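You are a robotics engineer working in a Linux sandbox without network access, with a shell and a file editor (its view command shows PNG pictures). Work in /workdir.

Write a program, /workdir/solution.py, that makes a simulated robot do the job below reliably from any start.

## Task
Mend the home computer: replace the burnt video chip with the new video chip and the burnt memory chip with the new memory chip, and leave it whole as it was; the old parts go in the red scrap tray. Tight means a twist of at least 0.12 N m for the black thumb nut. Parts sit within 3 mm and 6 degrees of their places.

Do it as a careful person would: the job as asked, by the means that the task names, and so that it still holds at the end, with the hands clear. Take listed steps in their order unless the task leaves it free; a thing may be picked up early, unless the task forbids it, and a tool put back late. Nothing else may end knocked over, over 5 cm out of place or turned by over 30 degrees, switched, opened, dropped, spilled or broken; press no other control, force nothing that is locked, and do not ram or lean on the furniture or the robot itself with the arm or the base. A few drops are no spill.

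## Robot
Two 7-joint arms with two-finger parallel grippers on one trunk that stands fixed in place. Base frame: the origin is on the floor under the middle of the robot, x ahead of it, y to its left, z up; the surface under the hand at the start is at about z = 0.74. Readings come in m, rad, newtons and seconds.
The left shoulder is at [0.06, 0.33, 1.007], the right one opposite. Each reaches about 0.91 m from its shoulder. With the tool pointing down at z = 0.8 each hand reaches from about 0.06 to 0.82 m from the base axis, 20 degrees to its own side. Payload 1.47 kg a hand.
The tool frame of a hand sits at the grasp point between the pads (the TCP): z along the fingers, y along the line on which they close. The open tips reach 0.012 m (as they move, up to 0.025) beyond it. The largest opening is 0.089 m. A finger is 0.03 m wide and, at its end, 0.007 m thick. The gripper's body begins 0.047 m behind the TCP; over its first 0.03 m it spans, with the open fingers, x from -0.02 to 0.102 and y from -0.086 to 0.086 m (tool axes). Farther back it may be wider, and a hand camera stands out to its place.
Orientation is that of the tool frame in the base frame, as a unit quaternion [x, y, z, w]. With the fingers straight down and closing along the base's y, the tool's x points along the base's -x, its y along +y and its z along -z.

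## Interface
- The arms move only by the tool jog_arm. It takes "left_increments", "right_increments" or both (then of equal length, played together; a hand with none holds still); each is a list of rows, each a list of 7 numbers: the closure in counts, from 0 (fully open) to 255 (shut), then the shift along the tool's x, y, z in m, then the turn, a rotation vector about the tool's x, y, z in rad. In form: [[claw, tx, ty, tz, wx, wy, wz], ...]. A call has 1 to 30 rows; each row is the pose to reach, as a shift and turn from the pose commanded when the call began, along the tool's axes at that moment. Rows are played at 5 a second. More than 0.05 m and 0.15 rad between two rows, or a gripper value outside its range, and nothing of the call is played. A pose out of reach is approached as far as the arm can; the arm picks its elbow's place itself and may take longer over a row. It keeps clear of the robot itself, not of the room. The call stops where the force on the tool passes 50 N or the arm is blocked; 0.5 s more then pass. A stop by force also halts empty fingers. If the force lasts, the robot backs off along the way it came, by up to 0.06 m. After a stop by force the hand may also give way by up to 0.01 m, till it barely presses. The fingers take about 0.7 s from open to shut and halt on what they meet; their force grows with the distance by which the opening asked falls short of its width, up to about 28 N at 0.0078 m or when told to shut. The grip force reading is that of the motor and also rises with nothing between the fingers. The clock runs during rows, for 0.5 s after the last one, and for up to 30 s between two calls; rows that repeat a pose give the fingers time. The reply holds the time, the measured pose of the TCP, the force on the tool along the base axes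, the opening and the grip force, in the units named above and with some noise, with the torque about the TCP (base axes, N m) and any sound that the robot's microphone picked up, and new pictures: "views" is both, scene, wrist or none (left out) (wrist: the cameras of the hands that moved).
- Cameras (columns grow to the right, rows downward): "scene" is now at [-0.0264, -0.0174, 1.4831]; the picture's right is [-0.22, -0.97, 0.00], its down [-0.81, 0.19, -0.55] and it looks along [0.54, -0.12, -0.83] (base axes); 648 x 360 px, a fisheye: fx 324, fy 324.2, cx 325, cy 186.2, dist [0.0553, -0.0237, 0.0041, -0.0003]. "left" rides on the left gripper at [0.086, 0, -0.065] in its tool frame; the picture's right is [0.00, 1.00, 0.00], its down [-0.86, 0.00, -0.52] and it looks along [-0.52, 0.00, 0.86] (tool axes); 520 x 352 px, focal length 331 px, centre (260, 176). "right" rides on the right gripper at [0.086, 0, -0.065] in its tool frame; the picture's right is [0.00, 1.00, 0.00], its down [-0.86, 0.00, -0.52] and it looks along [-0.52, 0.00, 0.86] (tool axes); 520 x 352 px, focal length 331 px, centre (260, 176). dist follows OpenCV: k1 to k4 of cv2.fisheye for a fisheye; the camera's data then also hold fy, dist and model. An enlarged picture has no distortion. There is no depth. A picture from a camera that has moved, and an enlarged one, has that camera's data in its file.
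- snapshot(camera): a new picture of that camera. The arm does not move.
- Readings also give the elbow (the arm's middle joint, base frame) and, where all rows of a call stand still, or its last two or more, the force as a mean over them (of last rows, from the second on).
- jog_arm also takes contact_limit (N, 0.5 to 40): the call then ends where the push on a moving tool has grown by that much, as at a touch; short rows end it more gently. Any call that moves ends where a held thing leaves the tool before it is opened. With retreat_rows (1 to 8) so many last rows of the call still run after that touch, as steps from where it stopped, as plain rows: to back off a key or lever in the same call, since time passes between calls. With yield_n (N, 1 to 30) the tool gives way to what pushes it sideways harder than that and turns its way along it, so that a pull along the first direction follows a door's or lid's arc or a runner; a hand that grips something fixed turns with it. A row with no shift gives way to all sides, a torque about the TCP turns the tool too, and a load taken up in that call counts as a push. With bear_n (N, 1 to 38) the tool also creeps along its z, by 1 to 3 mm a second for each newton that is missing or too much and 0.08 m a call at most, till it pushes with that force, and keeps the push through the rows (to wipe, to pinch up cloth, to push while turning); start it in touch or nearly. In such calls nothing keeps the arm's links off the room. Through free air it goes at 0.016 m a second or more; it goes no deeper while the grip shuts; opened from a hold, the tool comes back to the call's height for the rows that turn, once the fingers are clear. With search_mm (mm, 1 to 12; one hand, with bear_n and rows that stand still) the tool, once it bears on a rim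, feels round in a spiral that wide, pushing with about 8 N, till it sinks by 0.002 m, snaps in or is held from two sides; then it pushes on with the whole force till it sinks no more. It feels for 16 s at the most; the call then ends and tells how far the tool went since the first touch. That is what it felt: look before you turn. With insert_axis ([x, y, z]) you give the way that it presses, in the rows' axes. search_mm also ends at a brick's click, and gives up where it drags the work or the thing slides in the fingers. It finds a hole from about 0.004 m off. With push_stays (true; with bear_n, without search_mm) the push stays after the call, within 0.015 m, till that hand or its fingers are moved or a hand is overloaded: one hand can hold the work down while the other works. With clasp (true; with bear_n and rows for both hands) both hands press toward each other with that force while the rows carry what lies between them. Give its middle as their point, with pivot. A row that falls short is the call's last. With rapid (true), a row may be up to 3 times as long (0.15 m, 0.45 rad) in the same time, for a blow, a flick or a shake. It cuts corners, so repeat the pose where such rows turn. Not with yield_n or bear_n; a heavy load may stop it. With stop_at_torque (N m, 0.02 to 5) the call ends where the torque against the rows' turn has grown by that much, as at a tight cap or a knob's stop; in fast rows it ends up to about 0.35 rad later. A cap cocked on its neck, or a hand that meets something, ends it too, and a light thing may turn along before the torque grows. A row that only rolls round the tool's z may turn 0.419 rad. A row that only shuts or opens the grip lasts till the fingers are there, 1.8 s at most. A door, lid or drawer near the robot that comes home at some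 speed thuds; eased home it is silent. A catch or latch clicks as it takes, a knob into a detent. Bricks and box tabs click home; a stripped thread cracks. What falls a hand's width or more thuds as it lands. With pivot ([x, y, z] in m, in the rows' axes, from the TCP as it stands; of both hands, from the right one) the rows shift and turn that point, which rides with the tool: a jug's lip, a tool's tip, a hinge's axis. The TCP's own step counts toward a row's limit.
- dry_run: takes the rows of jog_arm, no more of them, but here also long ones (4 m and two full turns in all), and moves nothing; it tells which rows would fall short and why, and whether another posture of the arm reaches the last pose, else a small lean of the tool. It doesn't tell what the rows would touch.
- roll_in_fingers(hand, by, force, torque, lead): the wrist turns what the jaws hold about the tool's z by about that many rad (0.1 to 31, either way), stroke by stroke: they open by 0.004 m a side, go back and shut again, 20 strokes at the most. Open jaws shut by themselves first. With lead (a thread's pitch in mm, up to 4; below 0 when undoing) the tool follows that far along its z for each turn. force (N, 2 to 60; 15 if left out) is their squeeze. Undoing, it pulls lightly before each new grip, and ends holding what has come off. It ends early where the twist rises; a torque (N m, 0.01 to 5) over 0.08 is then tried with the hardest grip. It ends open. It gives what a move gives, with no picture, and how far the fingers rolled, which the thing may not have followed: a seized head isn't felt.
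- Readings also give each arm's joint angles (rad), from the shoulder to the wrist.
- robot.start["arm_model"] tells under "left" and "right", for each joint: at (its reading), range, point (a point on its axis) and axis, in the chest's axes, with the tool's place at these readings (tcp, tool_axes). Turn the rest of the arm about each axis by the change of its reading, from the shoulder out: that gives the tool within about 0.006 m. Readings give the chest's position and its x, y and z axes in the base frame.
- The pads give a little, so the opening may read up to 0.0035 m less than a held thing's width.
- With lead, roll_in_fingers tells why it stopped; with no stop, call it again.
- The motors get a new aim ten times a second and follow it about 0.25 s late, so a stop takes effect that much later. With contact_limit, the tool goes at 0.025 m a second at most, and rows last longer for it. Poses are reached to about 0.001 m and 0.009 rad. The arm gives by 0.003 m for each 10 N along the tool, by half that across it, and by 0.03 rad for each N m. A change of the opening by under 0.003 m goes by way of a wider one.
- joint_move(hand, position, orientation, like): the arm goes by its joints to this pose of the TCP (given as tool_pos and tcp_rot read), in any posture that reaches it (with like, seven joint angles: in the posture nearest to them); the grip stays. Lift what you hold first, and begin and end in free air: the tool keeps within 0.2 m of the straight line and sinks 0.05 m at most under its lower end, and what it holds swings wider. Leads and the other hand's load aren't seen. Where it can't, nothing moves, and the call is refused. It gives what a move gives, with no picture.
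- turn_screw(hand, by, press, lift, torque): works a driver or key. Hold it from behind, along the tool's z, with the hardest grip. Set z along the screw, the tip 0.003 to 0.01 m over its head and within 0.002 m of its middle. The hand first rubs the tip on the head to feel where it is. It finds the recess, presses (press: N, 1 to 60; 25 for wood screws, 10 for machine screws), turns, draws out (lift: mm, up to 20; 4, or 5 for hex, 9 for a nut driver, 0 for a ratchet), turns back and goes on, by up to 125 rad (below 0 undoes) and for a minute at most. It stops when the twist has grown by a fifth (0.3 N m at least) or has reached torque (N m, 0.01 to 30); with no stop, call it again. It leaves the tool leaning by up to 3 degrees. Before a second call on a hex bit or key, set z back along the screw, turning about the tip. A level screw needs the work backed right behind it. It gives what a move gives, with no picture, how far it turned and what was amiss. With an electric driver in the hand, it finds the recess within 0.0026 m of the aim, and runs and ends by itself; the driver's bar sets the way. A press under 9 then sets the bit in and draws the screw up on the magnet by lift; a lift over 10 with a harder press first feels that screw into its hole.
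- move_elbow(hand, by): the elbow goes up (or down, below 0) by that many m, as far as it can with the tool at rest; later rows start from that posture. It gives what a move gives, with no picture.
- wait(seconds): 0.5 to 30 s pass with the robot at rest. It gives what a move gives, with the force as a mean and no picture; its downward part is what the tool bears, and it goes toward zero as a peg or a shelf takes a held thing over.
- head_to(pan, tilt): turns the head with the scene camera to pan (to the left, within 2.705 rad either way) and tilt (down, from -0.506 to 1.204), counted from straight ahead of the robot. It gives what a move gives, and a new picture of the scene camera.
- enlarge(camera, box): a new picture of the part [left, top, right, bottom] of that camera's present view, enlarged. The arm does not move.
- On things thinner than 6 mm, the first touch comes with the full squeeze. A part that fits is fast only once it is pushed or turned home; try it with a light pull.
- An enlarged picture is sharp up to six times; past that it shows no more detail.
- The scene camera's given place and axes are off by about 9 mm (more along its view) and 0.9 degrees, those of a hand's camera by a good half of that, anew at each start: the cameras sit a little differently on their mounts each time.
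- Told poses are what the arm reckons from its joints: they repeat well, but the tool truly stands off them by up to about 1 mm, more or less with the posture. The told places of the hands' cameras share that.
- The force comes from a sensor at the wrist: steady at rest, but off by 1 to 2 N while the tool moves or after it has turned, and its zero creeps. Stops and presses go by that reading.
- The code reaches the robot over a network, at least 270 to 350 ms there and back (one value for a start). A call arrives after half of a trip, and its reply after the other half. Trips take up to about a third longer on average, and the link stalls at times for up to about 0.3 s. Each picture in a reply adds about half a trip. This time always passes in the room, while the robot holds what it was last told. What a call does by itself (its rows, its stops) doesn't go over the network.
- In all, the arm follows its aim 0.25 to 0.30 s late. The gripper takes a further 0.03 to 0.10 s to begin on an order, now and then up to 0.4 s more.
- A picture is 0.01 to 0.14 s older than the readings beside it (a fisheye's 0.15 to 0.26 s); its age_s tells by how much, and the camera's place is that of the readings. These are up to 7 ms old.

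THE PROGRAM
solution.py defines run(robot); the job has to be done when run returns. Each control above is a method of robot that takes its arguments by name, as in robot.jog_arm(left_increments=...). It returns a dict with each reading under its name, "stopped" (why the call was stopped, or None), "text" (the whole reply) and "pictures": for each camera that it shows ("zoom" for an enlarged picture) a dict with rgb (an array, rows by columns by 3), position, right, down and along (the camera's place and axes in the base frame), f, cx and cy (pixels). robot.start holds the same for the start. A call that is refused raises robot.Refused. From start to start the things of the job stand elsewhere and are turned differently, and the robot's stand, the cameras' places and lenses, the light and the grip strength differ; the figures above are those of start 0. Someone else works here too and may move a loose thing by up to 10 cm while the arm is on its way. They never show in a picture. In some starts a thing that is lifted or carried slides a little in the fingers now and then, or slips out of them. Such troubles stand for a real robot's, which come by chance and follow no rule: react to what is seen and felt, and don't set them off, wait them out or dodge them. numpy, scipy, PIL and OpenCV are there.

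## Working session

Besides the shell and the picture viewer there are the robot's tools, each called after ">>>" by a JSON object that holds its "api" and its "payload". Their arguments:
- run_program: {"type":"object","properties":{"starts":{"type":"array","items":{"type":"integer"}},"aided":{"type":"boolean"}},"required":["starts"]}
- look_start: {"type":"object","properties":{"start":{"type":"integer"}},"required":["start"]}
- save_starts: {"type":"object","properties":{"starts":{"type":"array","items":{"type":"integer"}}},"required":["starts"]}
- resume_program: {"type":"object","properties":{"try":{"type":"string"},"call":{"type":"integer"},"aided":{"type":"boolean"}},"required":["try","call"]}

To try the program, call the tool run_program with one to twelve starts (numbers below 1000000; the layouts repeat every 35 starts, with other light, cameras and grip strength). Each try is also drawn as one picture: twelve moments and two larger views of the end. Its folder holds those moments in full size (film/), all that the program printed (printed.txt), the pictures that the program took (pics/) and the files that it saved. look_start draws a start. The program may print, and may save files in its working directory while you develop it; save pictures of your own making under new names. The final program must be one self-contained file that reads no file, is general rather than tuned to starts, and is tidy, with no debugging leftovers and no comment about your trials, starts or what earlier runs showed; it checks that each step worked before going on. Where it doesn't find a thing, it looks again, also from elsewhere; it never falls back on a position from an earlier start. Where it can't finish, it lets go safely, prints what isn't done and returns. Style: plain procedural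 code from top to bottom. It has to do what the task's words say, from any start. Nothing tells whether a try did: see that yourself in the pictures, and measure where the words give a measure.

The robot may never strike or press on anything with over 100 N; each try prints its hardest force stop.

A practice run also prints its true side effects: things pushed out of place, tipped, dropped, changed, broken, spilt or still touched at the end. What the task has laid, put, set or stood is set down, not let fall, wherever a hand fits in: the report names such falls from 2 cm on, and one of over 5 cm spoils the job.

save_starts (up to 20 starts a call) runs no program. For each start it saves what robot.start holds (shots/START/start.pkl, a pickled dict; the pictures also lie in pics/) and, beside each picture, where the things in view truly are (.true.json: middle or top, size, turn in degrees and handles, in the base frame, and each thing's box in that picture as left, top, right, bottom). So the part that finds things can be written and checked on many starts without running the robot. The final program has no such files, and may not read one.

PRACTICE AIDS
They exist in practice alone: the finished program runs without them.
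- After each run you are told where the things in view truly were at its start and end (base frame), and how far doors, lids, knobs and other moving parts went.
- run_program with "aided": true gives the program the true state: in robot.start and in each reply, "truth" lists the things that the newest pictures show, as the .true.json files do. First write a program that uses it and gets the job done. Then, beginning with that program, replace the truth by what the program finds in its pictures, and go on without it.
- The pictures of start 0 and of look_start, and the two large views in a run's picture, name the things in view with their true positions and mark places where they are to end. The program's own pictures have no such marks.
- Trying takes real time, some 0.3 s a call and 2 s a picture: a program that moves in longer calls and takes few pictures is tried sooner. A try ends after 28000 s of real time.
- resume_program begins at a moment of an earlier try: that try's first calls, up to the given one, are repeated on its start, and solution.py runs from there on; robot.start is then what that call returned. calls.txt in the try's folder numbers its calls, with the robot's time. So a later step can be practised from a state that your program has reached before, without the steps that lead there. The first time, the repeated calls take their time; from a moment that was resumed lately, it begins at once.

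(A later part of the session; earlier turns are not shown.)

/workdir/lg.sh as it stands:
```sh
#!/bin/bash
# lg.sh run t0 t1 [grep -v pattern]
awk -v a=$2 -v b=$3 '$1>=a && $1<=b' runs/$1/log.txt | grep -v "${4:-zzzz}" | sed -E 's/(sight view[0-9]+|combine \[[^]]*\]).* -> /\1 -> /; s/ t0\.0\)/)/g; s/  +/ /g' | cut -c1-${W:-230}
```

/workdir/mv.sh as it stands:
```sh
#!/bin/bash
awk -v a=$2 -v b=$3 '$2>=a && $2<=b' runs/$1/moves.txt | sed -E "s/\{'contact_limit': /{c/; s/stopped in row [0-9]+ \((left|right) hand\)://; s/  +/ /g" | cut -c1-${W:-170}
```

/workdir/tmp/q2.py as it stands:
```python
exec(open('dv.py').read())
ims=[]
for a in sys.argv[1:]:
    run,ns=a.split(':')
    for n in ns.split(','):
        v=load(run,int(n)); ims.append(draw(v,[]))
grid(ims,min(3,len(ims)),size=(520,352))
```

View /workdir/tmp/a.png

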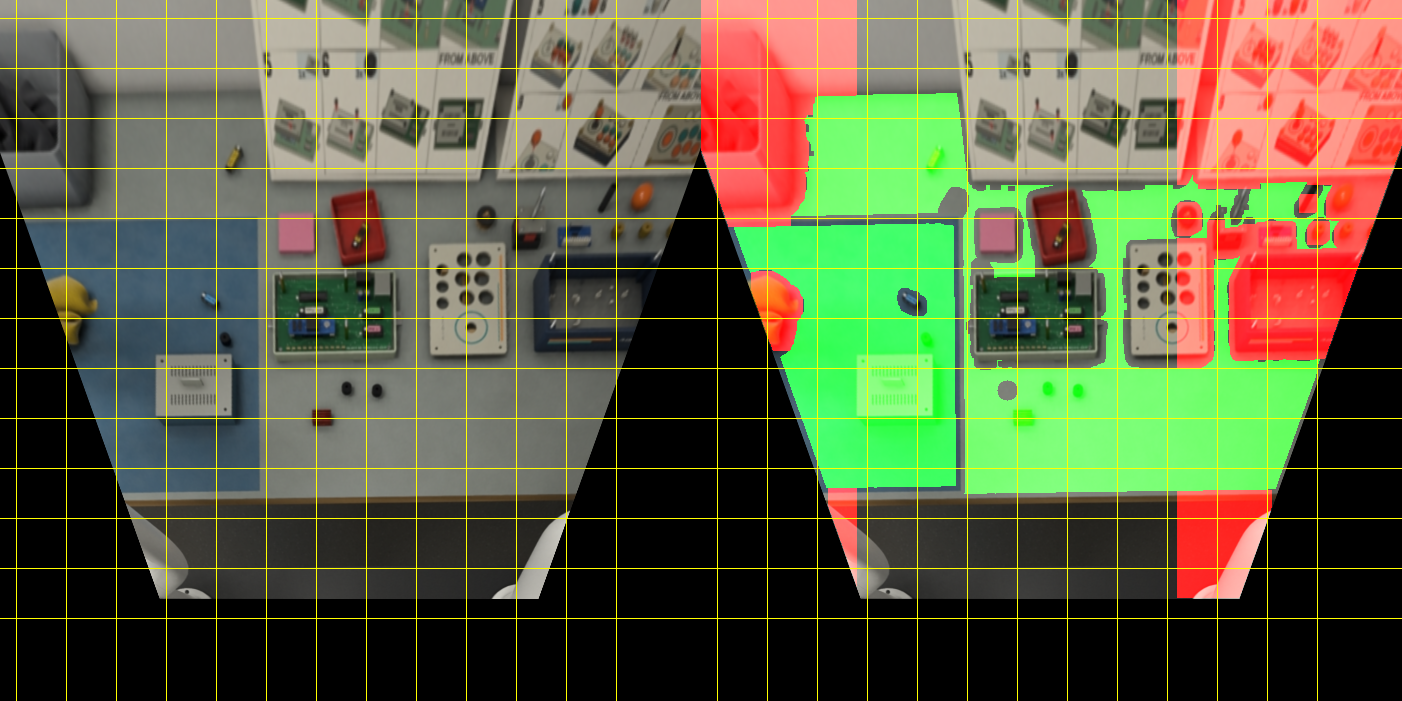

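```bash
cd /workdir && W=200 ./lg.sh 020_start42 990 1060; W=200 ./lg.sh 020_start44 1530 1600;  W=200 ./lg.sh 020_start48 960 1600 "sight\|combine\|candidates\|changes\|proper_grip.*None\|scrap tray" | cut -c1-200 | head -50
```

```text
 994.1 PRINT Setback: the clock board slipped out of the fingers
 994.1 >>> fit clock board call 503 real 1192
 998.0 sight view57 -> (528.5 10.0 746.1 y-106.1 t28.1) sup 1.00 like 0.93 
1003.1 sight view58 -> (528.4 10.6 746.4 y-106.1 t26.7) sup 0.80 like 0.92 
1003.1 combine [view57 view58] -> (528.4 10.6 746.9 y-106.2 t28.4) 0.98/0.93 0.77/0.92 
1003.1 examine clock board (517.4 14.6 740.0 y-90.0) False -> (528.4 10.6 746.9 y-106.2 t28.4) T[[532 9 753] y-106.0 t28 z[0.74, 0.767]] 
1003.1 plan_proper_grip clock board -> None 
1003.1 plan_any_grip clock board [..] -> [right (526.8 -7.8 765.9 y74.0 t-0.4) 0.0296] 
1017.7 take clock board [..] -> None (17.4 -3.5 19.0 y-179.6 t-28.1) op 0.0284 cpu1.7
1017.7 plan_free_place -> (444.2 -7.4 773.6 y89.9 t-28.1) 
1027.1 set_down (444.2 -7.4 773.6 y89.9 t-28.1) -> None 
1034.3 sight view59 -> (452.1 10.4 740.0 y-88.7 t0.9) sup 0.97 like 0.84 
1039.0 sight view60 -> (451.7 10.2 740.3 y-88.9 t0.3) sup 0.88 like 0.74 
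1039.0 combine [view59 view60] -> (451.8 10.4 739.7 y-89.0 t0.7) 0.96/0.83 0.85/0.74 
1039.0 examine clock board (450.3 10.2 740.0 y-90.5) False -> (451.8 10.4 740.0 y-89.0) T[[452 10 747] y-89.0 t0 z[0.74, 0.755]] 
1039.0 plan_proper_grip clock board -> [right (451.8 8.4 772.9 y91.0) 0.0240] 
1051.1 take clock board [..] -> None (1.9 0.2 32.9 y-179.7 t-0.2) op 0.024 
1055.1 INDUCED clock board 0 1
1534.2 PRINT Setback: the clock board slipped out of the fingers
1534.2 >>> fit clock board call 709 real 1891
1538.6 sight view110 -> (527.4 -13.7 730.4 y171.6 t29.9) sup 0.18 like 0.41 cpu2.7
1538.6 examine clock board (490.4 -11.0 740.0 y-90.1) False -> None T[[555 -18 766] y-95.0 t110 z[0.749, 0.782]] cpu2.8
1549.8 changes view111 clock board -> [(563.2 -25.0 752.0 y0.0) (475.6 203.2 772.0 y0.0) (462.1 232.9 772.0 y0.0) (466.7 260.2 772.0 y0.0)] 
1549.8 candidates [view112 view113] clock board False -> [(442.7 190.6 740.0 y-67.5) (428.7 308.6 740.0 y110.0) (427.7 224.6 740.0 y-112.5) (422.7 278.6 740.0 y120.0)] cpu3.2
1561.3 sight view114 -> (553.7 -12.6 773.3 y-94.2 t85.6) sup 0.41 like 0.71 cpu3.0
1568.9 sight view115 -> (555.2 -12.0 766.6 y-92.9 t78.4) sup 0.35 like 0.41 
1568.9 examine clock board (563.2 -25.0 752.0 y0.0) False -> None T[[555 -18 766] y-95.0 t110 z[0.749, 0.782]] cpu3.4
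1574.0 sight view116 -> (492.5 182.6 769.1 y175.7 t13.6) sup 0.16 like 0.68 cpu3.0
1574.0 examine clock board (475.6 203.2 772.0 y0.0) False -> None T[[555 -18 766] y-95.0 t110 z[0.749, 0.782]] cpu3.0
1581.9 sight view117 -> (497.8 216.1 789.7 y178.9 t58.3) sup 0.21 like 0.68 cpu3.0
1581.9 examine clock board (462.1 232.9 772.0 y0.0) False -> None T[[555 -18 766] y-95.0 t110 z[0.749, 0.782]] cpu3.0
1589.7 sight view118 -> (431.7 267.7 782.4 y-79.4 t-48.4) sup 0.23 like 0.86 cpu2.9
1589.7 examine clock board (466.7 260.2 772.0 y0.0) False -> None T[[555 -18 766] y-95.0 t110 z[0.749, 0.782]] cpu2.9
 966.1 PRINT Setback: the new memory chip slipped out of the fingers
 966.1 >>> fit new memory chip call 485 real 1221
 978.6 examine new memory chip (488.1 -49.9 740.0 y-90.2) False -> None T[[467 -33 745] y-97.0 t180 z[0.74, 0.749]] cpu3.3
1002.1 examine_pins new memory chip (488.1 -49.9 740.0 y-90.2) -> (467.1 -33.2 749.0 y82.2) T[[467 -33 745] y-97.0 t180 z[0.74, 0.749]] cpu11.2
1002.1 plan_any_grip new memory chip [..] -> [left (464.3 -32.8 769.5 y172.2 t-30.0) 0.0360] cpu1.5
1034.0 take new memory chip [..] -> None (7.9 -0.5 18.4 y90.1 t30.2) op 0.0356 cpu16.0
1034.0 plan_free_place -> (630.3 261.1 764.6 y-0.1 t-60.0) 
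1052.7 set_down (630.3 261.1 764.6 y-0.1 t-60.0) -> None 
1067.7 examine new memory chip (649.8 262.5 748.1 y-90.1 t90.0) False -> None T[[665 261 745] y90.0 t180 z[0.74, 0.749]] cpu1.8
1082.7 examine_pins new memory chip (649.8 262.5 748.1 y-90.1 t90.0) -> (664.8 261.6 749.0 y89.2) T[[665 261 745] y90.0 t180 z[0.74, 0.749]] cpu11.2
1082.7 plan_any_grip new memory chip [..] -> [left (654.6 261.7 766.1 y-0.8 t-60.0) 0.0360] 
1109.9 take new memory chip [..] -> None (-9.1 -0.0 17.8 y-90.1 t60.0) op 0.0356 cpu14.4
1109.9 plan_free_place -> (396.3 -119.3 767.6 y-150.0 t-29.3) 
1125.3 set_down (396.3 -119.3 767.6 y-150.0 t-29.3) -> None 
1140.7 examine new memory chip (410.7 -111.3 748.1 y-60.2 t90.7) False -> None T[[ 426 -102 745] y-63.0 t180 z[0.74, 0.749]] cpu3.6
1158.9 examine_pins new memory chip (410.7 -111.3 748.1 y-60.2 t90.7) -> (426.6 -102.0 749.0 y116.8) T[[ 426 -102 745] y-63.0 t180 z[0.74, 0.749]] cpu9.4
1158.9 plan_any_grip new memory chip [..] -> [left (424.0 -103.3 769.5 y-153.2 t-30.0) 0.0360] 
1187.5 take new memory chip [..] -> None (8.2 0.4 20.0 y89.8 t30.2) op 0.0356 cpu14.3
1187.5 plan_free_place -> (628.8 262.1 764.7 y0.2 t-60.0) 
1205.3 set_down (628.8 262.1 764.7 y0.2 t-60.0) -> None 
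1218.4 examine new memory chip (651.0 262.0 748.1 y-90.1 t89.8) False -> None T[[670 272 745] y74.0 t180 z[0.74, 0.749]] cpu3.5
1234.4 examine_pins new memory chip (651.0 262.0 748.1 y-90.1 t89.8) -> (670.0 271.5 749.0 y73.7) T[[670 272 745] y74.0 t180 z[0.74, 0.749]] cpu9.4
1234.4 plan_any_grip new memory chip [..] -> [left (660.3 274.3 766.1 y-16.3 t-60.0) 0.0360] 
1259.8 take new memory chip [..] -> None (-9.2 -0.8 16.9 y-90.0 t60.2) op 0.0356 cpu14.0
1259.8 PRINT Setback: the new memory chip needs a better grip
1259.8 plan_free_place -> (396.2 -118.4 767.6 y-150.0 t-29.3) 
1275.5 set_down (396.2 -118.4 767.6 y-150.0 t-29.3) -> None 
1275.5 >>> fit new memory chip call 634 real 1591
1289.1 examine new memory chip (408.7 -110.1 748.1 y-60.0 t90.4) False -> None T[[ 413 -107 748] y-60.0 t90 z[0.74, 0.756]] cpu3.1
1305.0 examine_pins new memory chip (408.7 -110.1 748.1 y-60.0 t90.4) -> (409.1 -108.7 748.2 y119.1 t91.7) T[[ 413 -107 748] y-60.0 t90 z[0.74, 0.756]] cpu9.8
1305.0 plan_any_grip new memory chip [..] -> [left (416.3 -106.5 772.4 y31.3 t-30.2) 0.0360] 
1328.5 take new memory chip [..] -> None (5.3 0.5 25.0 y-90.4 t-61.6) op 0.036 cpu14.2
1328.5 plan_free_place -> (427.3 -87.8 764.7 y-120.5 t-60.0) 
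1343.6 set_down (427.3 -87.8 764.7 y-120.5 t-60.0) -> None 
1352.0 examine new memory chip (414.5 -108.1 740.0 y-29.9) False -> None T[[436 -68 745] y151.0 t180 z[0.74, 0.749]] 
1373.0 examine_pins new memory chip (414.5 -108.1 740.0 y-29.9) -> None T[[436 -68 745] y151.0 t180 z[0.74, 0.749]] cpu9.4
1410.3 examine new memory chip (428.6 -69.7 740.0 y0.0) False -> None T[[436 -68 745] y151.0 t180 z[0.74, 0.749]] cpu3.0
1431.3 examine_pins new memory chip (428.6 -69.7 740.0 y0.0) -> (436.5 -67.6 749.0 y152.2) T[[436 -68 745] y151.0 t180 z[0.74, 0.749]] cpu10.0
1431.3 plan_any_grip new memory chip [..] -> [left (437.8 -65.1 769.5 y62.2 t-30.0) 0.0360] 
1464.0 take new memory chip [..] -> None (8.5 0.3 19.1 y-90.1 t30.2) op 0.0356 cpu28.6
1464.0 plan_free_place -> (427.6 -86.9 764.7 y-120.4 t-60.0) 
1479.7 set_down (427.6 -86.9 764.7 y-120.4 t-60.0) -> None 
1494.8 examine new memory chip (417.1 -104.8 748.0 y-29.7 t89.6) False -> None T[[ 411 -107 748] y-29.0 t90 z[0.74, 0.756]] cpu3.4
1513.0 examine_pins new memory chip (417.1 -104.8 748.0 y-29.7 t89.6) -> (413.2 -102.8 748.6 y150.0 t91.7) T[[ 411 -107 748] y-29.0 t90 z[0.74, 0.756]] cpu10.4
1513.0 plan_any_grip new memory chip [..] -> [left (410.9 -110.0 771.2 y-122.3 t-30.2) 0.0360] 
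1539.0 take new memory chip [..] -> None (5.0 -0.1 23.1 y90.3 t-61.7) op 0.036 cpu15.1
1539.0 plan_free_place -> (632.0 261.6 764.7 y0.4 t-60.0) 
1553.4 set_down (632.0 261.6 764.7 y0.4 t-60.0) -> None 
1567.6 examine new memory chip (653.9 262.7 740.0 y-90.0) False -> None T[[635 266 745] y74.0 t180 z[0.74, 0.749]] cpu3.0
1588.8 examine_pins new memory chip (653.9 262.7 740.0 y-90.0) -> (635.1 266.7 749.0 y73.9) T[[635 266 745] y74.0 t180 z[0.74, 0.749]] cpu9.2
```

```bash
cd /workdir && ./mv.sh 020_start48 1322 1346; ./mv.sh 020_start48 1534 1555; for r in 37 39 40 43 46 49 51 44 48; do echo == $r; grep -E "INDUCED|examine(_pins)? new.*-> \(|plan_free_place" runs/020_start$r/log.txt | awk '/INDUCED new/{f=1} /INDUCED/&&!/new/{f=0} f' | sed -E 's/.*INDUCED/\nDROP/; s/.*examine.*T\[.*\] y[-0-9.]+ (t[0-9]+).*/\1/; s/.*plan_free_place.* t-?([0-9]+).*/(\1)/' | tr '\n' ' '; echo; done
```

```text
657 1322.5 l 1 123 {c5} (414.3 -105.8 772.3 y31.2 t-30.1) F [0.0, -0.1, 0.6] Mz 0.0 op 0.0456 0.1 j 1.4 1.0 -0.9 1.5 1.2 1.5 0.7 
658 1323.6 l 1 123 (416.6 -107.0 772.3 y30.9 t-30.3) F [0.0, 0.2, 0.2] Mz 0.01 op 0.0456 0.1 j 1.4 1.0 -0.9 1.5 1.2 1.5 0.6 
659 1324.6 l 1 123 (416.5 -107.0 772.2 y31.7 t-30.1) F [-0.2, -0.1, 0.0] Mz 0.0 op 0.0456 0.0 j 1.4 1.0 -0.9 1.5 1.2 1.5 0.7 
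660 1325.7 l 1 123 (416.6 -105.7 772.4 y30.9 t-30.3) F [-0.1, 0.2, 0.0] Mz 0.01 op 0.0456 0.0 j 1.4 1.0 -0.9 1.5 1.2 1.5 0.6 
661 1327.0 l 1 255 (416.7 -105.8 772.7 y30.9 t-30.3) F [0.0, 0.0, 1.0] Mz 0.02 op 0.036 27.8 j 1.4 1.0 -0.9 1.5 1.2 1.5 0.6 
662 1328.5 l 1 255 {c20} (415.8 -105.6 788.4 y30.9 t-30.3) F [0.1, 0.2, 0.2] Mz 0.0 op 0.036 28.5 j 1.4 1.0 -1.0 1.5 1.2 1.5 0.7 
663 1330.1 l 2 255 (415.0 -105.8 835.2 y30.9 t-30.3) F [0.0, -0.5, -0.2] Mz -0.04 op 0.036 28.0 j 1.4 0.9 -1.0 1.5 1.1 1.6 0.7 
664 1335.0 l 20 255 (425.4 -88.7 835.9 y-87.8 t-55.3) F [0.2, -2.8, 0.3] Mz -0.21 op 0.036 28.0 j 1.1 0.7 -0.7 1.9 1.4 1.5 -2.1 
665 1336.4 l 3 255 (427.0 -87.1 835.8 y-120.4 t-59.9) F [0.3, -3.3, 0.1] Mz -0.24 op 0.036 27.8 j 1.1 0.7 -0.7 1.9 1.5 1.5 -2.5 
666 1337.5 l 1 255 (427.7 -86.9 820.0 y-120.9 t-60.4) F [0.8, -3.2, -0.1] Mz -0.29 op 0.036 28.2 j 1.1 0.7 -0.7 1.9 1.5 1.5 -2.5 
667 1341.0 l 3 255 {c3.5} (427.1 -87.3 764.8 y-120.7 t-60.4) F [-0.4, 0.5, 0.6] Mz 0.0 op 0.036 27.9 j 1.0 0.9 -0.6 1.8 1.6 1.5 -2.6 TOUCH
668 1342.3 l 1 117 (427.1 -87.3 764.8 y-120.7 t-60.4) F [0.3, 0.1, 0.0] Mz -0.03 op 0.0488 0.2 j 1.0 0.9 -0.6 1.8 1.6 1.5 -2.6 
669 1343.6 l 1 117 (426.7 -86.9 795.2 y-120.9 t-60.0) F [0.3, -0.3, -0.1] Mz -0.05 op 0.0488 0.0 j 1.0 0.8 -0.7 1.9 1.5 1.5 -2.5 
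670 1344.7 l 1 117 (426.9 -86.3 831.3 y-120.7 t-60.0) F [0.1, -0.5, 0.6] Mz -0.05 op 0.0488 0.1 j 1.1 0.7 -0.7 1.9 1.5 1.5 -2.5 
759 1534.0 l 1 123 (411.0 -110.3 791.8 y-122.0 t-30.2) F [-0.5, 2.8, -0.2] Mz -0.12 op 0.0464 0.1 j 1.7 1.0 -0.9 1.5 0.3 1.3 -1.3 
760 1535.6 l 1 123 {c5} (410.9 -109.8 771.1 y-122.0 t-30.2) F [-0.1, -0.2, 0.1] Mz 0.0 op 0.0464 0.0 j 1.7 1.0 -0.9 1.5 0.3 1.2 -1.3 
761 1537.5 l 1 255 (410.9 -110.0 771.4 y-122.0 t-30.1) F [0.1, 0.1, 0.2] Mz 0.0 op 0.036 27.7 j 1.7 1.0 -0.9 1.5 0.3 1.2 -1.3 
762 1539.0 l 1 255 {c20} (410.7 -109.9 787.7 y-122.0 t-30.1) F [0.3, -0.1, -0.2] Mz 0.02 op 0.036 27.9 j 1.7 1.0 -0.9 1.5 0.3 1.2 -1.3 
763 1540.3 l 2 255 (411.4 -109.3 832.0 y-121.9 t-30.1) F [0.2, 0.1, -0.7] Mz 0.01 op 0.036 27.9 j 1.7 1.0 -0.9 1.4 0.3 1.3 -1.3 
764 1545.4 l 20 255 (610.8 228.7 831.9 y-19.7 t-55.6) F [1.4, -2.9, -0.1] Mz 0.38 op 0.036 27.3 j 0.7 0.6 -0.4 2.5 0.3 -0.8 -0.0 
765 1546.8 l 2 255 (630.5 262.3 830.6 y0.9 t-60.1) F [1.1, -3.0, -0.1] Mz 0.41 op 0.036 27.9 j 0.5 0.6 -0.3 2.4 0.1 -0.9 0.2 
766 1547.9 l 1 255 (630.7 262.8 817.7 y1.0 t-60.1) F [1.1, -3.0, 0.0] Mz 0.41 op 0.036 27.3 j 0.5 0.7 -0.3 2.4 0.1 -0.9 0.2 
767 1551.1 l 3 255 {c3.5} (631.4 262.6 770.4 y0.9 t-59.8) F [0.3, -0.5, 0.8] Mz 0.06 op 0.036 28.0 j 0.4 0.8 -0.3 2.3 0.1 -1.0 0.2 TOUCH
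768 1552.4 l 1 117 (630.5 262.6 770.4 y0.7 t-59.8) F [0.1, 0.1, 1.2] Mz -0.02 op 0.0476 0.0 j 0.4 0.8 -0.3 2.3 0.1 -1.0 0.2 
769 1553.4 l 1 117 (630.0 262.8 800.1 y0.7 t-59.8) F [-0.4, -0.1, 0.3] Mz 0.01 op 0.0476 0.1 j 0.5 0.7 -0.3 2.4 0.1 -1.0 0.2 
770 1554.6 l 1 117 (630.8 262.5 828.7 y0.9 t-59.9) F [-0.2, -0.2, -0.1] Mz 0.02 op 0.0476 0.0 j 0.5 0.6 -0.3 2.4 0.1 -0.9 0.2 
== 37
 DROP new video chip 5 8 t0 t180 (60) t180 (60) t180 (60) t180 (29) t180 (60) t180 (29) t0 t0  DROP new memory chip 0 2 t19 (19) t0 t0 
== 39
 DROP new video chip 3 6 t180 t180 t180 (60) t180 (60) t90 (60) t0 t0 (0)  DROP new memory chip 0 2 t0 t0 
== 40
 DROP new video chip 0 2 t0 t0 (0) 
== 43
 DROP new video chip 1 2 t180 (60) t180 (60) t180 (60) t180 (60) t180 (60) t180 (60) t180 (60) t90 (60) t0 t0 
== 46
 DROP new memory chip 3 12 t180 t180 (60) t180 (60) t180 (60) t90 (60) t0 t0 
== 49
 DROP new video chip 2 3 t0 t0 (0) t0 t0 
== 51
 DROP new video chip 9 16 t0 (0) t0 (0) t0 (0) t0 (0) t0 t0 (0) t0 t0 t0 
== 44
 DROP new video chip 0 2 t32 (59) t0 t0 (0) t0 t0 
== 48
 DROP new memory chip 5 9 t180 (60) t180 (29) t180 (60) t180 (29) t90 (60) t180 (60) t90 (60) t180 (60) t180 (60) t90 (60) t180 (29) t90 (57) t180 (60) t90 (60) t180 (60) t180 (60) t180 (60) t180 (60) t180 (60) t180 (60) t90 (60) t180 (60) t90 (60) t180 (60) t180 (60) 
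```

```bash
cd /workdir && W=200 ./lg.sh 020_start42 1055 1100; python3 tmp/q2.py 020_start44:114,115 020_start42:61,62,66,67
```

```text
1055.1 INDUCED clock board 0 1
1061.1 PRINT Setback: the clock board slipped out of the fingers
1061.1 >>> fit clock board call 544 real 1264
1065.5 sight view61 -> (621.1 -2.9 779.3 y-114.0 t91.7) sup 0.27 like 0.33 cpu3.5
1065.5 examine clock board (630.1 25.7 762.0 y-89.5) False -> None T[[590 27 765] y-51.0 t174 z[0.753, 0.777]] cpu3.5
1077.4 changes view62 clock board -> [(594.7 26.9 752.0 y0.0) (592.0 146.4 740.0 y0.0) (782.6 132.0 740.0 y0.0)] 
1077.4 candidates [view63 view64] clock board False -> [(408.8 182.1 740.0 y-82.5) (401.8 308.1 740.0 y102.5) (593.6 -420.6 740.0 y-180.0) (570.6 26.4 740.0 y-150.0)] cpu3.8
1090.8 sight view65 -> (589.0 31.1 768.4 y-52.0 t-2.1) sup 0.64 like 0.79 cpu3.4
1099.5 sight view66 -> (588.6 29.3 771.6 y-50.7 t-4.9) sup 0.57 like 0.77 
1099.5 combine [view65 view66] -> (588.7 29.7 771.0 y-51.4 t-4.0) 0.44/0.78 0.41/0.78 
1099.5 examine clock board (594.7 26.9 752.0 y0.0) False -> None T[[590 27 765] y-51.0 t174 z[0.753, 0.777]] cpu9.9
```

View /workdir/tmp/a.png

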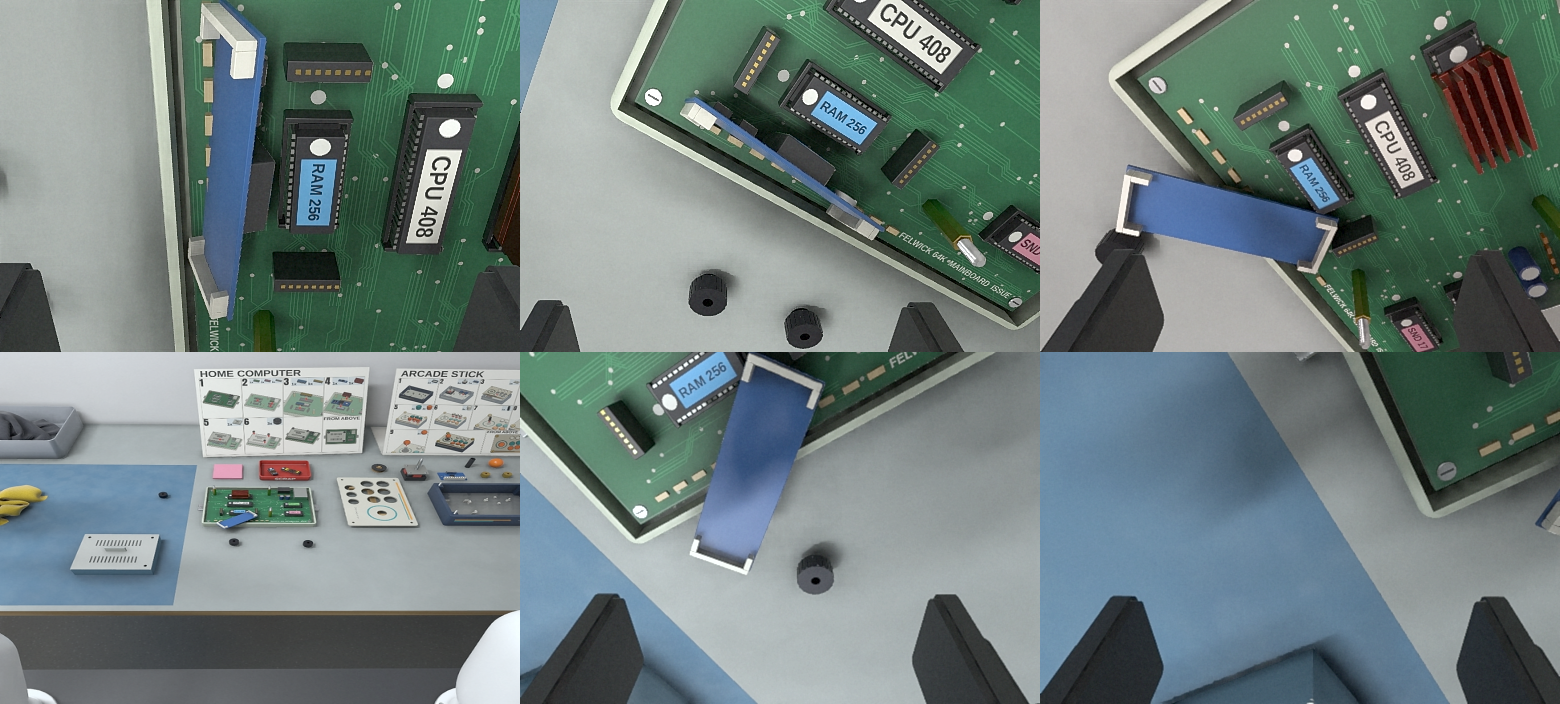

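```bash
cd /workdir && cat build.sh && wc -l src/*.py && cat src/a_models.py
```

```text
#!/bin/bash
# build.sh [final | extra dev file]
cd /workdir
cat src/*.py > tmp/core.py
if [ "$1" = final ]; then cp tmp/core.py solution.py; else cat tmp/core.py dev_tail.py $1 > solution.py; fi
python3 -c "import ast;ast.parse(open('solution.py').read())" && wc -l solution.py
  282 src/a_models.py
  270 src/b_robot.py
  381 src/c_vision.py
  323 src/d_finding.py
  489 src/e_handling.py
 1745 total
"""Mend the home computer: swap its burnt video and memory chips and close it again.

Poses are 4 x 4 matrices. A part's frame lies in the middle of its foot, with x along
its long side and z up. The computer's frame lies on the bench, under the middle of
its shield. Shapes are written in mm; everything else is in m, rad and N.
"""
import itertools

import cv2
import numpy as np
from scipy.spatial.transform import Rotation

MM = 0.001
DEG = np.pi / 180
UP = np.array([0.0, 0.0, 1.0])


# ---------------------------------------------------------------- geometry

def first(entry):
    return entry[0]


def frame(place=(0, 0, 0), turn=(0, 0, 0)):
    """A pose from a position and a rotation vector."""
    pose = np.eye(4)
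    pose[:3, :3] = cv2.Rodrigues(np.array(turn, float))[0]
    pose[:3, 3] = place
    return pose


def turn_of(pose):
    return Rotation.from_matrix(pose[:3, :3]).as_rotvec()


def between(pose, other):
    """The other pose, seen from pose."""
    return np.linalg.inv(pose) @ other


def placed(pose, points):
    return np.asarray(points) @ pose[:3, :3].T + pose[:3, 3]


def moved(pose, shift=(0, 0, 0), turn=(0, 0, 0)):
    """The pose shifted along, and turned in place about, the base axes."""
    result = frame(turn=turn) @ pose
    result[:3, 3] = pose[:3, 3] + shift
    return result


def at_height(pose, z):
    return moved(pose, UP * (z - pose[2, 3]))


def yaw_of(pose):
    return np.arctan2(pose[1, 0], pose[0, 0])


def tilt_of(pose):
    return np.arccos(np.clip(pose[2, 2], -1, 1))


def levelled(pose, limit=6 * DEG):
    """The pose set upright if it nearly is so."""
    return frame(pose[:3, 3], UP * yaw_of(pose)) if tilt_of(pose) < limit else pose


def apart(pose, other):
    """The level distance between two poses."""
    return np.linalg.norm(pose[:2, 3] - other[:2, 3])


def wrapped(angle):
    return (angle + np.pi) % (2 * np.pi) - np.pi


def pointing(place, yaw, lean=(0, 0, 0)):
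    """A tool pose with the fingers down and the camera toward yaw, then leaned over."""
    return frame(place, lean) @ frame(turn=UP * yaw) @ frame(turn=(np.pi, 0, 0))


def yaw_and_lean(pose):
    """The yaw and the lean from which pointing() makes this tool pose."""
    axis = np.array([pose[1, 2], -pose[0, 2], 0])
    lean = axis * np.arccos(np.clip(-pose[2, 2], -1, 1)) / (np.linalg.norm(axis) + 1e-12)
    return yaw_of(frame(turn=-lean) @ pose), lean


def leaned(place, yaw, roll, lean):
    """A tool pose rolled toward one finger, then leaned about the line on which they close."""
    return pointing(place, yaw) @ frame(turn=(roll, 0, 0)) @ frame(turn=(0, lean, 0))


def swung(pose, pivot, angle):
    """The pose turned about the upright line through pivot."""
    return frame(pivot, UP * angle) @ frame(-pivot) @ pose


def angle_between(pose, other):
    return np.arccos(np.clip(((pose[:3, :3] * other[:3, :3]).sum() - 1) / 2, -1, 1))


def close_to(pose, other, distance, angle):
    return np.linalg.norm((pose - other)[:3, 3]) < distance and angle_between(pose, other) < angle


def box(x0, x1, y0, y1, z0, z1):
    return np.array(list(itertools.product((x0, x1), (y0, y1), {z0, z1}))) * MM


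def disc(x, y, radius, z0, z1):
    angles = np.arange(24) * np.pi / 12
    return np.array([(x + radius * np.cos(a), y + radius * np.sin(a), z)
                     for a in angles for z in {z0, z1}]) * MM


def lattice(corners, spacing):
    """Points that fill the box round the corners."""
    sides = [np.linspace(low, high, int(np.ceil((high - low) / spacing)) + 1)
             for low, high in zip(corners.min(axis=0), corners.max(axis=0))]
    return np.stack(np.meshgrid(*sides), axis=-1).reshape(-1, 3)


# ---------------------------------------------------------------- the things of the job
# A shape is (corners of a convex solid, colour, tint). The tint is the mix of red, green
# and blue in which its outline stands out; without one the outline is not measured.
# Shapes are listed from the bottom up.

BACKGROUND, BLACK, WHITE, TIN = (110, 110, 110), (42, 42, 43), (205, 205, 200), (160, 160, 158)
YELLOW, SKY, LIME, PINK = (150, 128, 36), (72, 122, 162), (85, 150, 90), (190, 115, 140)
GREEN, BLUE, RED, BROWN = (30, 85, 50), (52, 82, 135), (122, 36, 32), (78, 54, 36)
LIGHT, DARK, ANY_TINT = (0.3, 0.5, 0.2), (-0.3, -0.5, -0.2), (0.0, 0.0, 0.0)
REDDER, BLUER, UNBLUE = (1.0, -1.0, 0.0), (0.0, -1.0, 1.0), (0.0, 0.0, -1.0)
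STUDS = {"far left nut": (-62, 48), "far right nut": (62, 48), "near nut": (62, -48)}
VIDEO_SOCKET, MEMORY_SOCKET = (-4, 36), (-6, -35)
OTHER_CHIPS = ((114, -38, 36, PINK), (114, -2, 36, LIME), (-4, 1, 51, WHITE))  # x, y, length, label
SHIELD_TOP, TRAY_FLOOR = 43, 4
PROPPED = [(0, 0, 0), (0, 24, 0), (0, -24, 0), (29, 0, 0), (-29, 0, 0)]
TUMBLES = PROPPED + [(angle, 0, 0) for angle in (180, 90, -90)]
THINGS = {}


def shifted(shapes, x, y, z):
    return [(points + np.array([x, y, z]) * MM, colour, tint) for points, colour, tint in shapes]


def corners_of(shapes):
    return np.vstack([points for points, _, _ in shapes])


def span_of(shapes):
    return np.linalg.norm(np.ptp(corners_of(shapes), axis=0))


def middle_of(shapes, pose):
    return placed(pose, (corners_of(shapes).min(axis=0) + corners_of(shapes).max(axis=0)) / 2)


def chip_shapes(length, colour, burnt=False):
    half = length / 2
    shapes = [(box(0.5 - half, half - 0.5, -8, 8, 0, 5), None, None),
              (box(-half, half, -7, 7, 4, 9), BLACK, None),
              (box(-0.29 * length, 0.395 * length, -5.1, 5.1, 9, 9), colour, LIGHT),
              (disc(3.6 - half, 0, 2.95, 9, 9), WHITE, LIGHT)]
    if burnt:
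        for size, shade in ((7, BROWN), (5, (48, 41, 36))):
            blotch = disc(0, 0, size, 9, 9) * [length / 28, 1, 1]
            shapes.append((blotch + [0.08 * length * MM, 0, 0], shade, None))
    return shapes


def shield_shapes():
    shapes = [(box(-74, 74, -60, 60, 0, 31), None, None)]
    shapes += [(box(-52, 50, y - 16, y + 16, 31, 31), TIN, None) for y in (-28, 28)]
    for x, y in itertools.product(range(-44, 41, 7), (-28, 28)):
        shapes.append((box(x, x + 2.5, y - 10, y + 10, 31, 31), (80, 80, 78), DARK))
    shapes += [(disc(x, y, 3.5, 31, 31), (80, 80, 78), DARK) for x, y in STUDS.values()]
    return shapes + [(box(-20, 20, -2, 2, 31, 49), None, None)]


def nut_shapes():
    side, face, bore = (28, 28, 29), (40, 39, 42), (6, 6, 6)
    return [(disc(0, 0, 2.75, 0, 0), bore, DARK), (disc(0, 0, 6.4, 0, 0), face, ANY_TINT),
            (disc(0, 0, 6.4, 0, 5), side, ANY_TINT), (disc(0, 0, 10, 5, 5), face, ANY_TINT),
            (disc(0, 0, 10, 5, 16), side, ANY_TINT), (disc(0, 0, 10, 16, 16), face, ANY_TINT),
            (disc(0, 0, 2.75, 16, 16), bore, DARK)]


def sink_shapes():
    metal, gaps = (125, 48, 38), (58, 20, 16)
    fins = [(box(-19, 19, y - 0.95, y + 0.95, 18, 18), metal, (1.0, -0.5, 0.0)) for y in range(-10, 11, 5)]
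    return [(box(-19, 19, -11, 11, 0, 18), metal, REDDER), (box(-19, 19, -11, 11, 18, 18), gaps, None)] + fins


def clock_shapes():
    brackets = [box(41.5, 44, -14, 14, 0, 4.8), box(35, 41.5, -14, -11.5, 0, 4.8),
                box(35, 41.5, 11.5, 14, 0, 4.8)]
    return [(bracket * [end, 1, 1], WHITE, None) for bracket in brackets for end in (-1, 1)] + [
        (box(-44.8, 44.8, -14.8, 14.8, 4.8, 6.6), BLUE, BLUER),
        (box(-37.4, -30.6, -9.9, 9.9, 6.6, 9.4), BLACK, UNBLUE),
        (box(-26.4, -19.6, -9.9, 9.9, 6.6, 9.4), BLACK, UNBLUE),
        (disc(30, 0, 6, 9.6, 9.6), (170, 170, 175), (1.0, 0.0, 0.0)),
        (box(-9.7, 13.7, -11.7, 11.7, 6.6, 14.5), BLACK, UNBLUE)]


def tray_shapes():
    rim = np.vstack([disc(x, y, 8, 22, 22) for x in (-53.8, 53.8) for y in (-36.3, 36.3)])
    return [(np.vstack([rim, rim * [1, 1, 0]]), RED, REDDER),
            (box(-57, 57, -39, 39, TRAY_FLOOR, TRAY_FLOOR), RED, None)]


def computer_shapes():
    shapes = [(box(-88, 158, -82, 82, 0, 18), (160, 170, 155), None),
              (box(-78, 148, -76, 76, 12, 12), GREEN, None),
              (box(112, 144, 26, 68, 12, 30), TIN, None)]
    for (x, y), half in ((VIDEO_SOCKET, 27.5), (MEMORY_SOCKET, 20)):
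        shapes.append((box(x - half, x + half, y - 9.7, y + 9.7, 12, 14.8), BLACK, None))
    shapes += [(box(x - 2.5, x + 2.5, -46, -24, 12, 26), BLACK, None) for x in (-44, 32)]
    for x, y, length, colour in OTHER_CHIPS:
        shapes += shifted(chip_shapes(length, colour), x, y, 13)
    return shapes + [(disc(x, y, 4, 12, 55), (80, 85, 30), None) for x, y in STUDS.values()]


def shut_computer_shapes():
    nuts = [shape for x, y in STUDS.values() for shape in shifted(nut_shapes(), x, y, SHIELD_TOP)]
    return computer_shapes() + shifted(shield_shapes(), 0, 0, 12) + nuts


def add_thing(name, shapes):
    """Enter a thing; its pose is None till it is seen, and is sure once it is measured.

    tilts are the ways in which it may lie, rivals the things that it may be mistaken
    for, and enough is the quality of a fit at which it counts as recognised.
    """
    points = corners_of(shapes) / MM
    (x0, y0, _), (x1, y1, top) = points.min(axis=0), points.max(axis=0)
    THINGS[name] = {"shapes": shapes, "bounds": box(x0, x1, y0, y1, 0, top), "top": top * MM,
                    "radius": np.linalg.norm(points[:, :2], axis=1).max() * MM,
                    "tilts": (), "rivals": (), "enough": 0.63, "pose": None, "sure": False}


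def add_part(name, shapes, hold, tips, seat, entry):
    """Enter a part of the computer.

    hold is the box that the fingers take to fit it, with their tips that many mm above
    the foot, and bulk the box that they take however it lies. seat is its place in the
    computer; entry is how far above that it starts to go in.
    """
    add_thing(name, shapes)
    THINGS[name].update(hold=box(*hold), bulk=box(*hold), tips=tips * MM,
                        seat=frame(np.array(seat) * MM), entry=entry * MM, seated=False)


def list_things():
    THINGS.clear()
    add_thing("computer", computer_shapes())
    add_thing("scrap tray", tray_shapes())
    add_thing("chip pad", [(box(-35.5, 35.5, -37.5, 37.5, 0, 8), PINK, REDDER)])
    for name, stud in STUDS.items():
        add_part(name, nut_shapes(), (-10, 10, -10, 10, 0, 16), 3, (*stud, SHIELD_TOP), 11.6)
        THINGS[name].update(tilts=[(angle, 0, 0) for angle in (0, 180, 90, 56)], enough=0.55)
    add_part("shield", shield_shapes(), (-20, 20, -2, 2, 31, 49), 34.5, (0, 0, 12), 13)
    add_part("heat sink", sink_shapes(), (-19, 19, -11, 11, 0, 18), 7, (*VIDEO_SOCKET, 18), 4.8)
    add_part("clock board", clock_shapes(), (-10, 14, -12, 12, 6.6, 15), 8, (*MEMORY_SOCKET, 21), 4.8)
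    THINGS["shield"]["tilts"] = [(0, 0, 0), (15, 0, 0), (-15, 0, 0), (0, 15, 0), (0, -15, 0)]
    THINGS["heat sink"]["tilts"] = TUMBLES + [(0, 90, 0)]
    THINGS["clock board"].update(tilts=TUMBLES, bulk=THINGS["clock board"]["bounds"])
    for kind, length, colour, socket in (("video", 51, YELLOW, VIDEO_SOCKET),
                                         ("memory", 36, SKY, MEMORY_SOCKET)):
        for state in ("burnt", "new"):
            add_part(f"{state} {kind} chip", chip_shapes(length, colour, state == "burnt"),
                     (-length / 2, length / 2, -8, 8, 0, 9), 3.6, (*socket, 13), 4.5)
            rivals = [chip_shapes(length, other) for other in (WHITE, LIME, PINK)]
            rivals.append(chip_shapes(length, colour, state != "burnt"))
            THINGS[f"{state} {kind} chip"].update(tilts=PROPPED, rivals=rivals)


def seat_of(name):
    return THINGS["computer"]["pose"] @ THINGS[name]["seat"]
```

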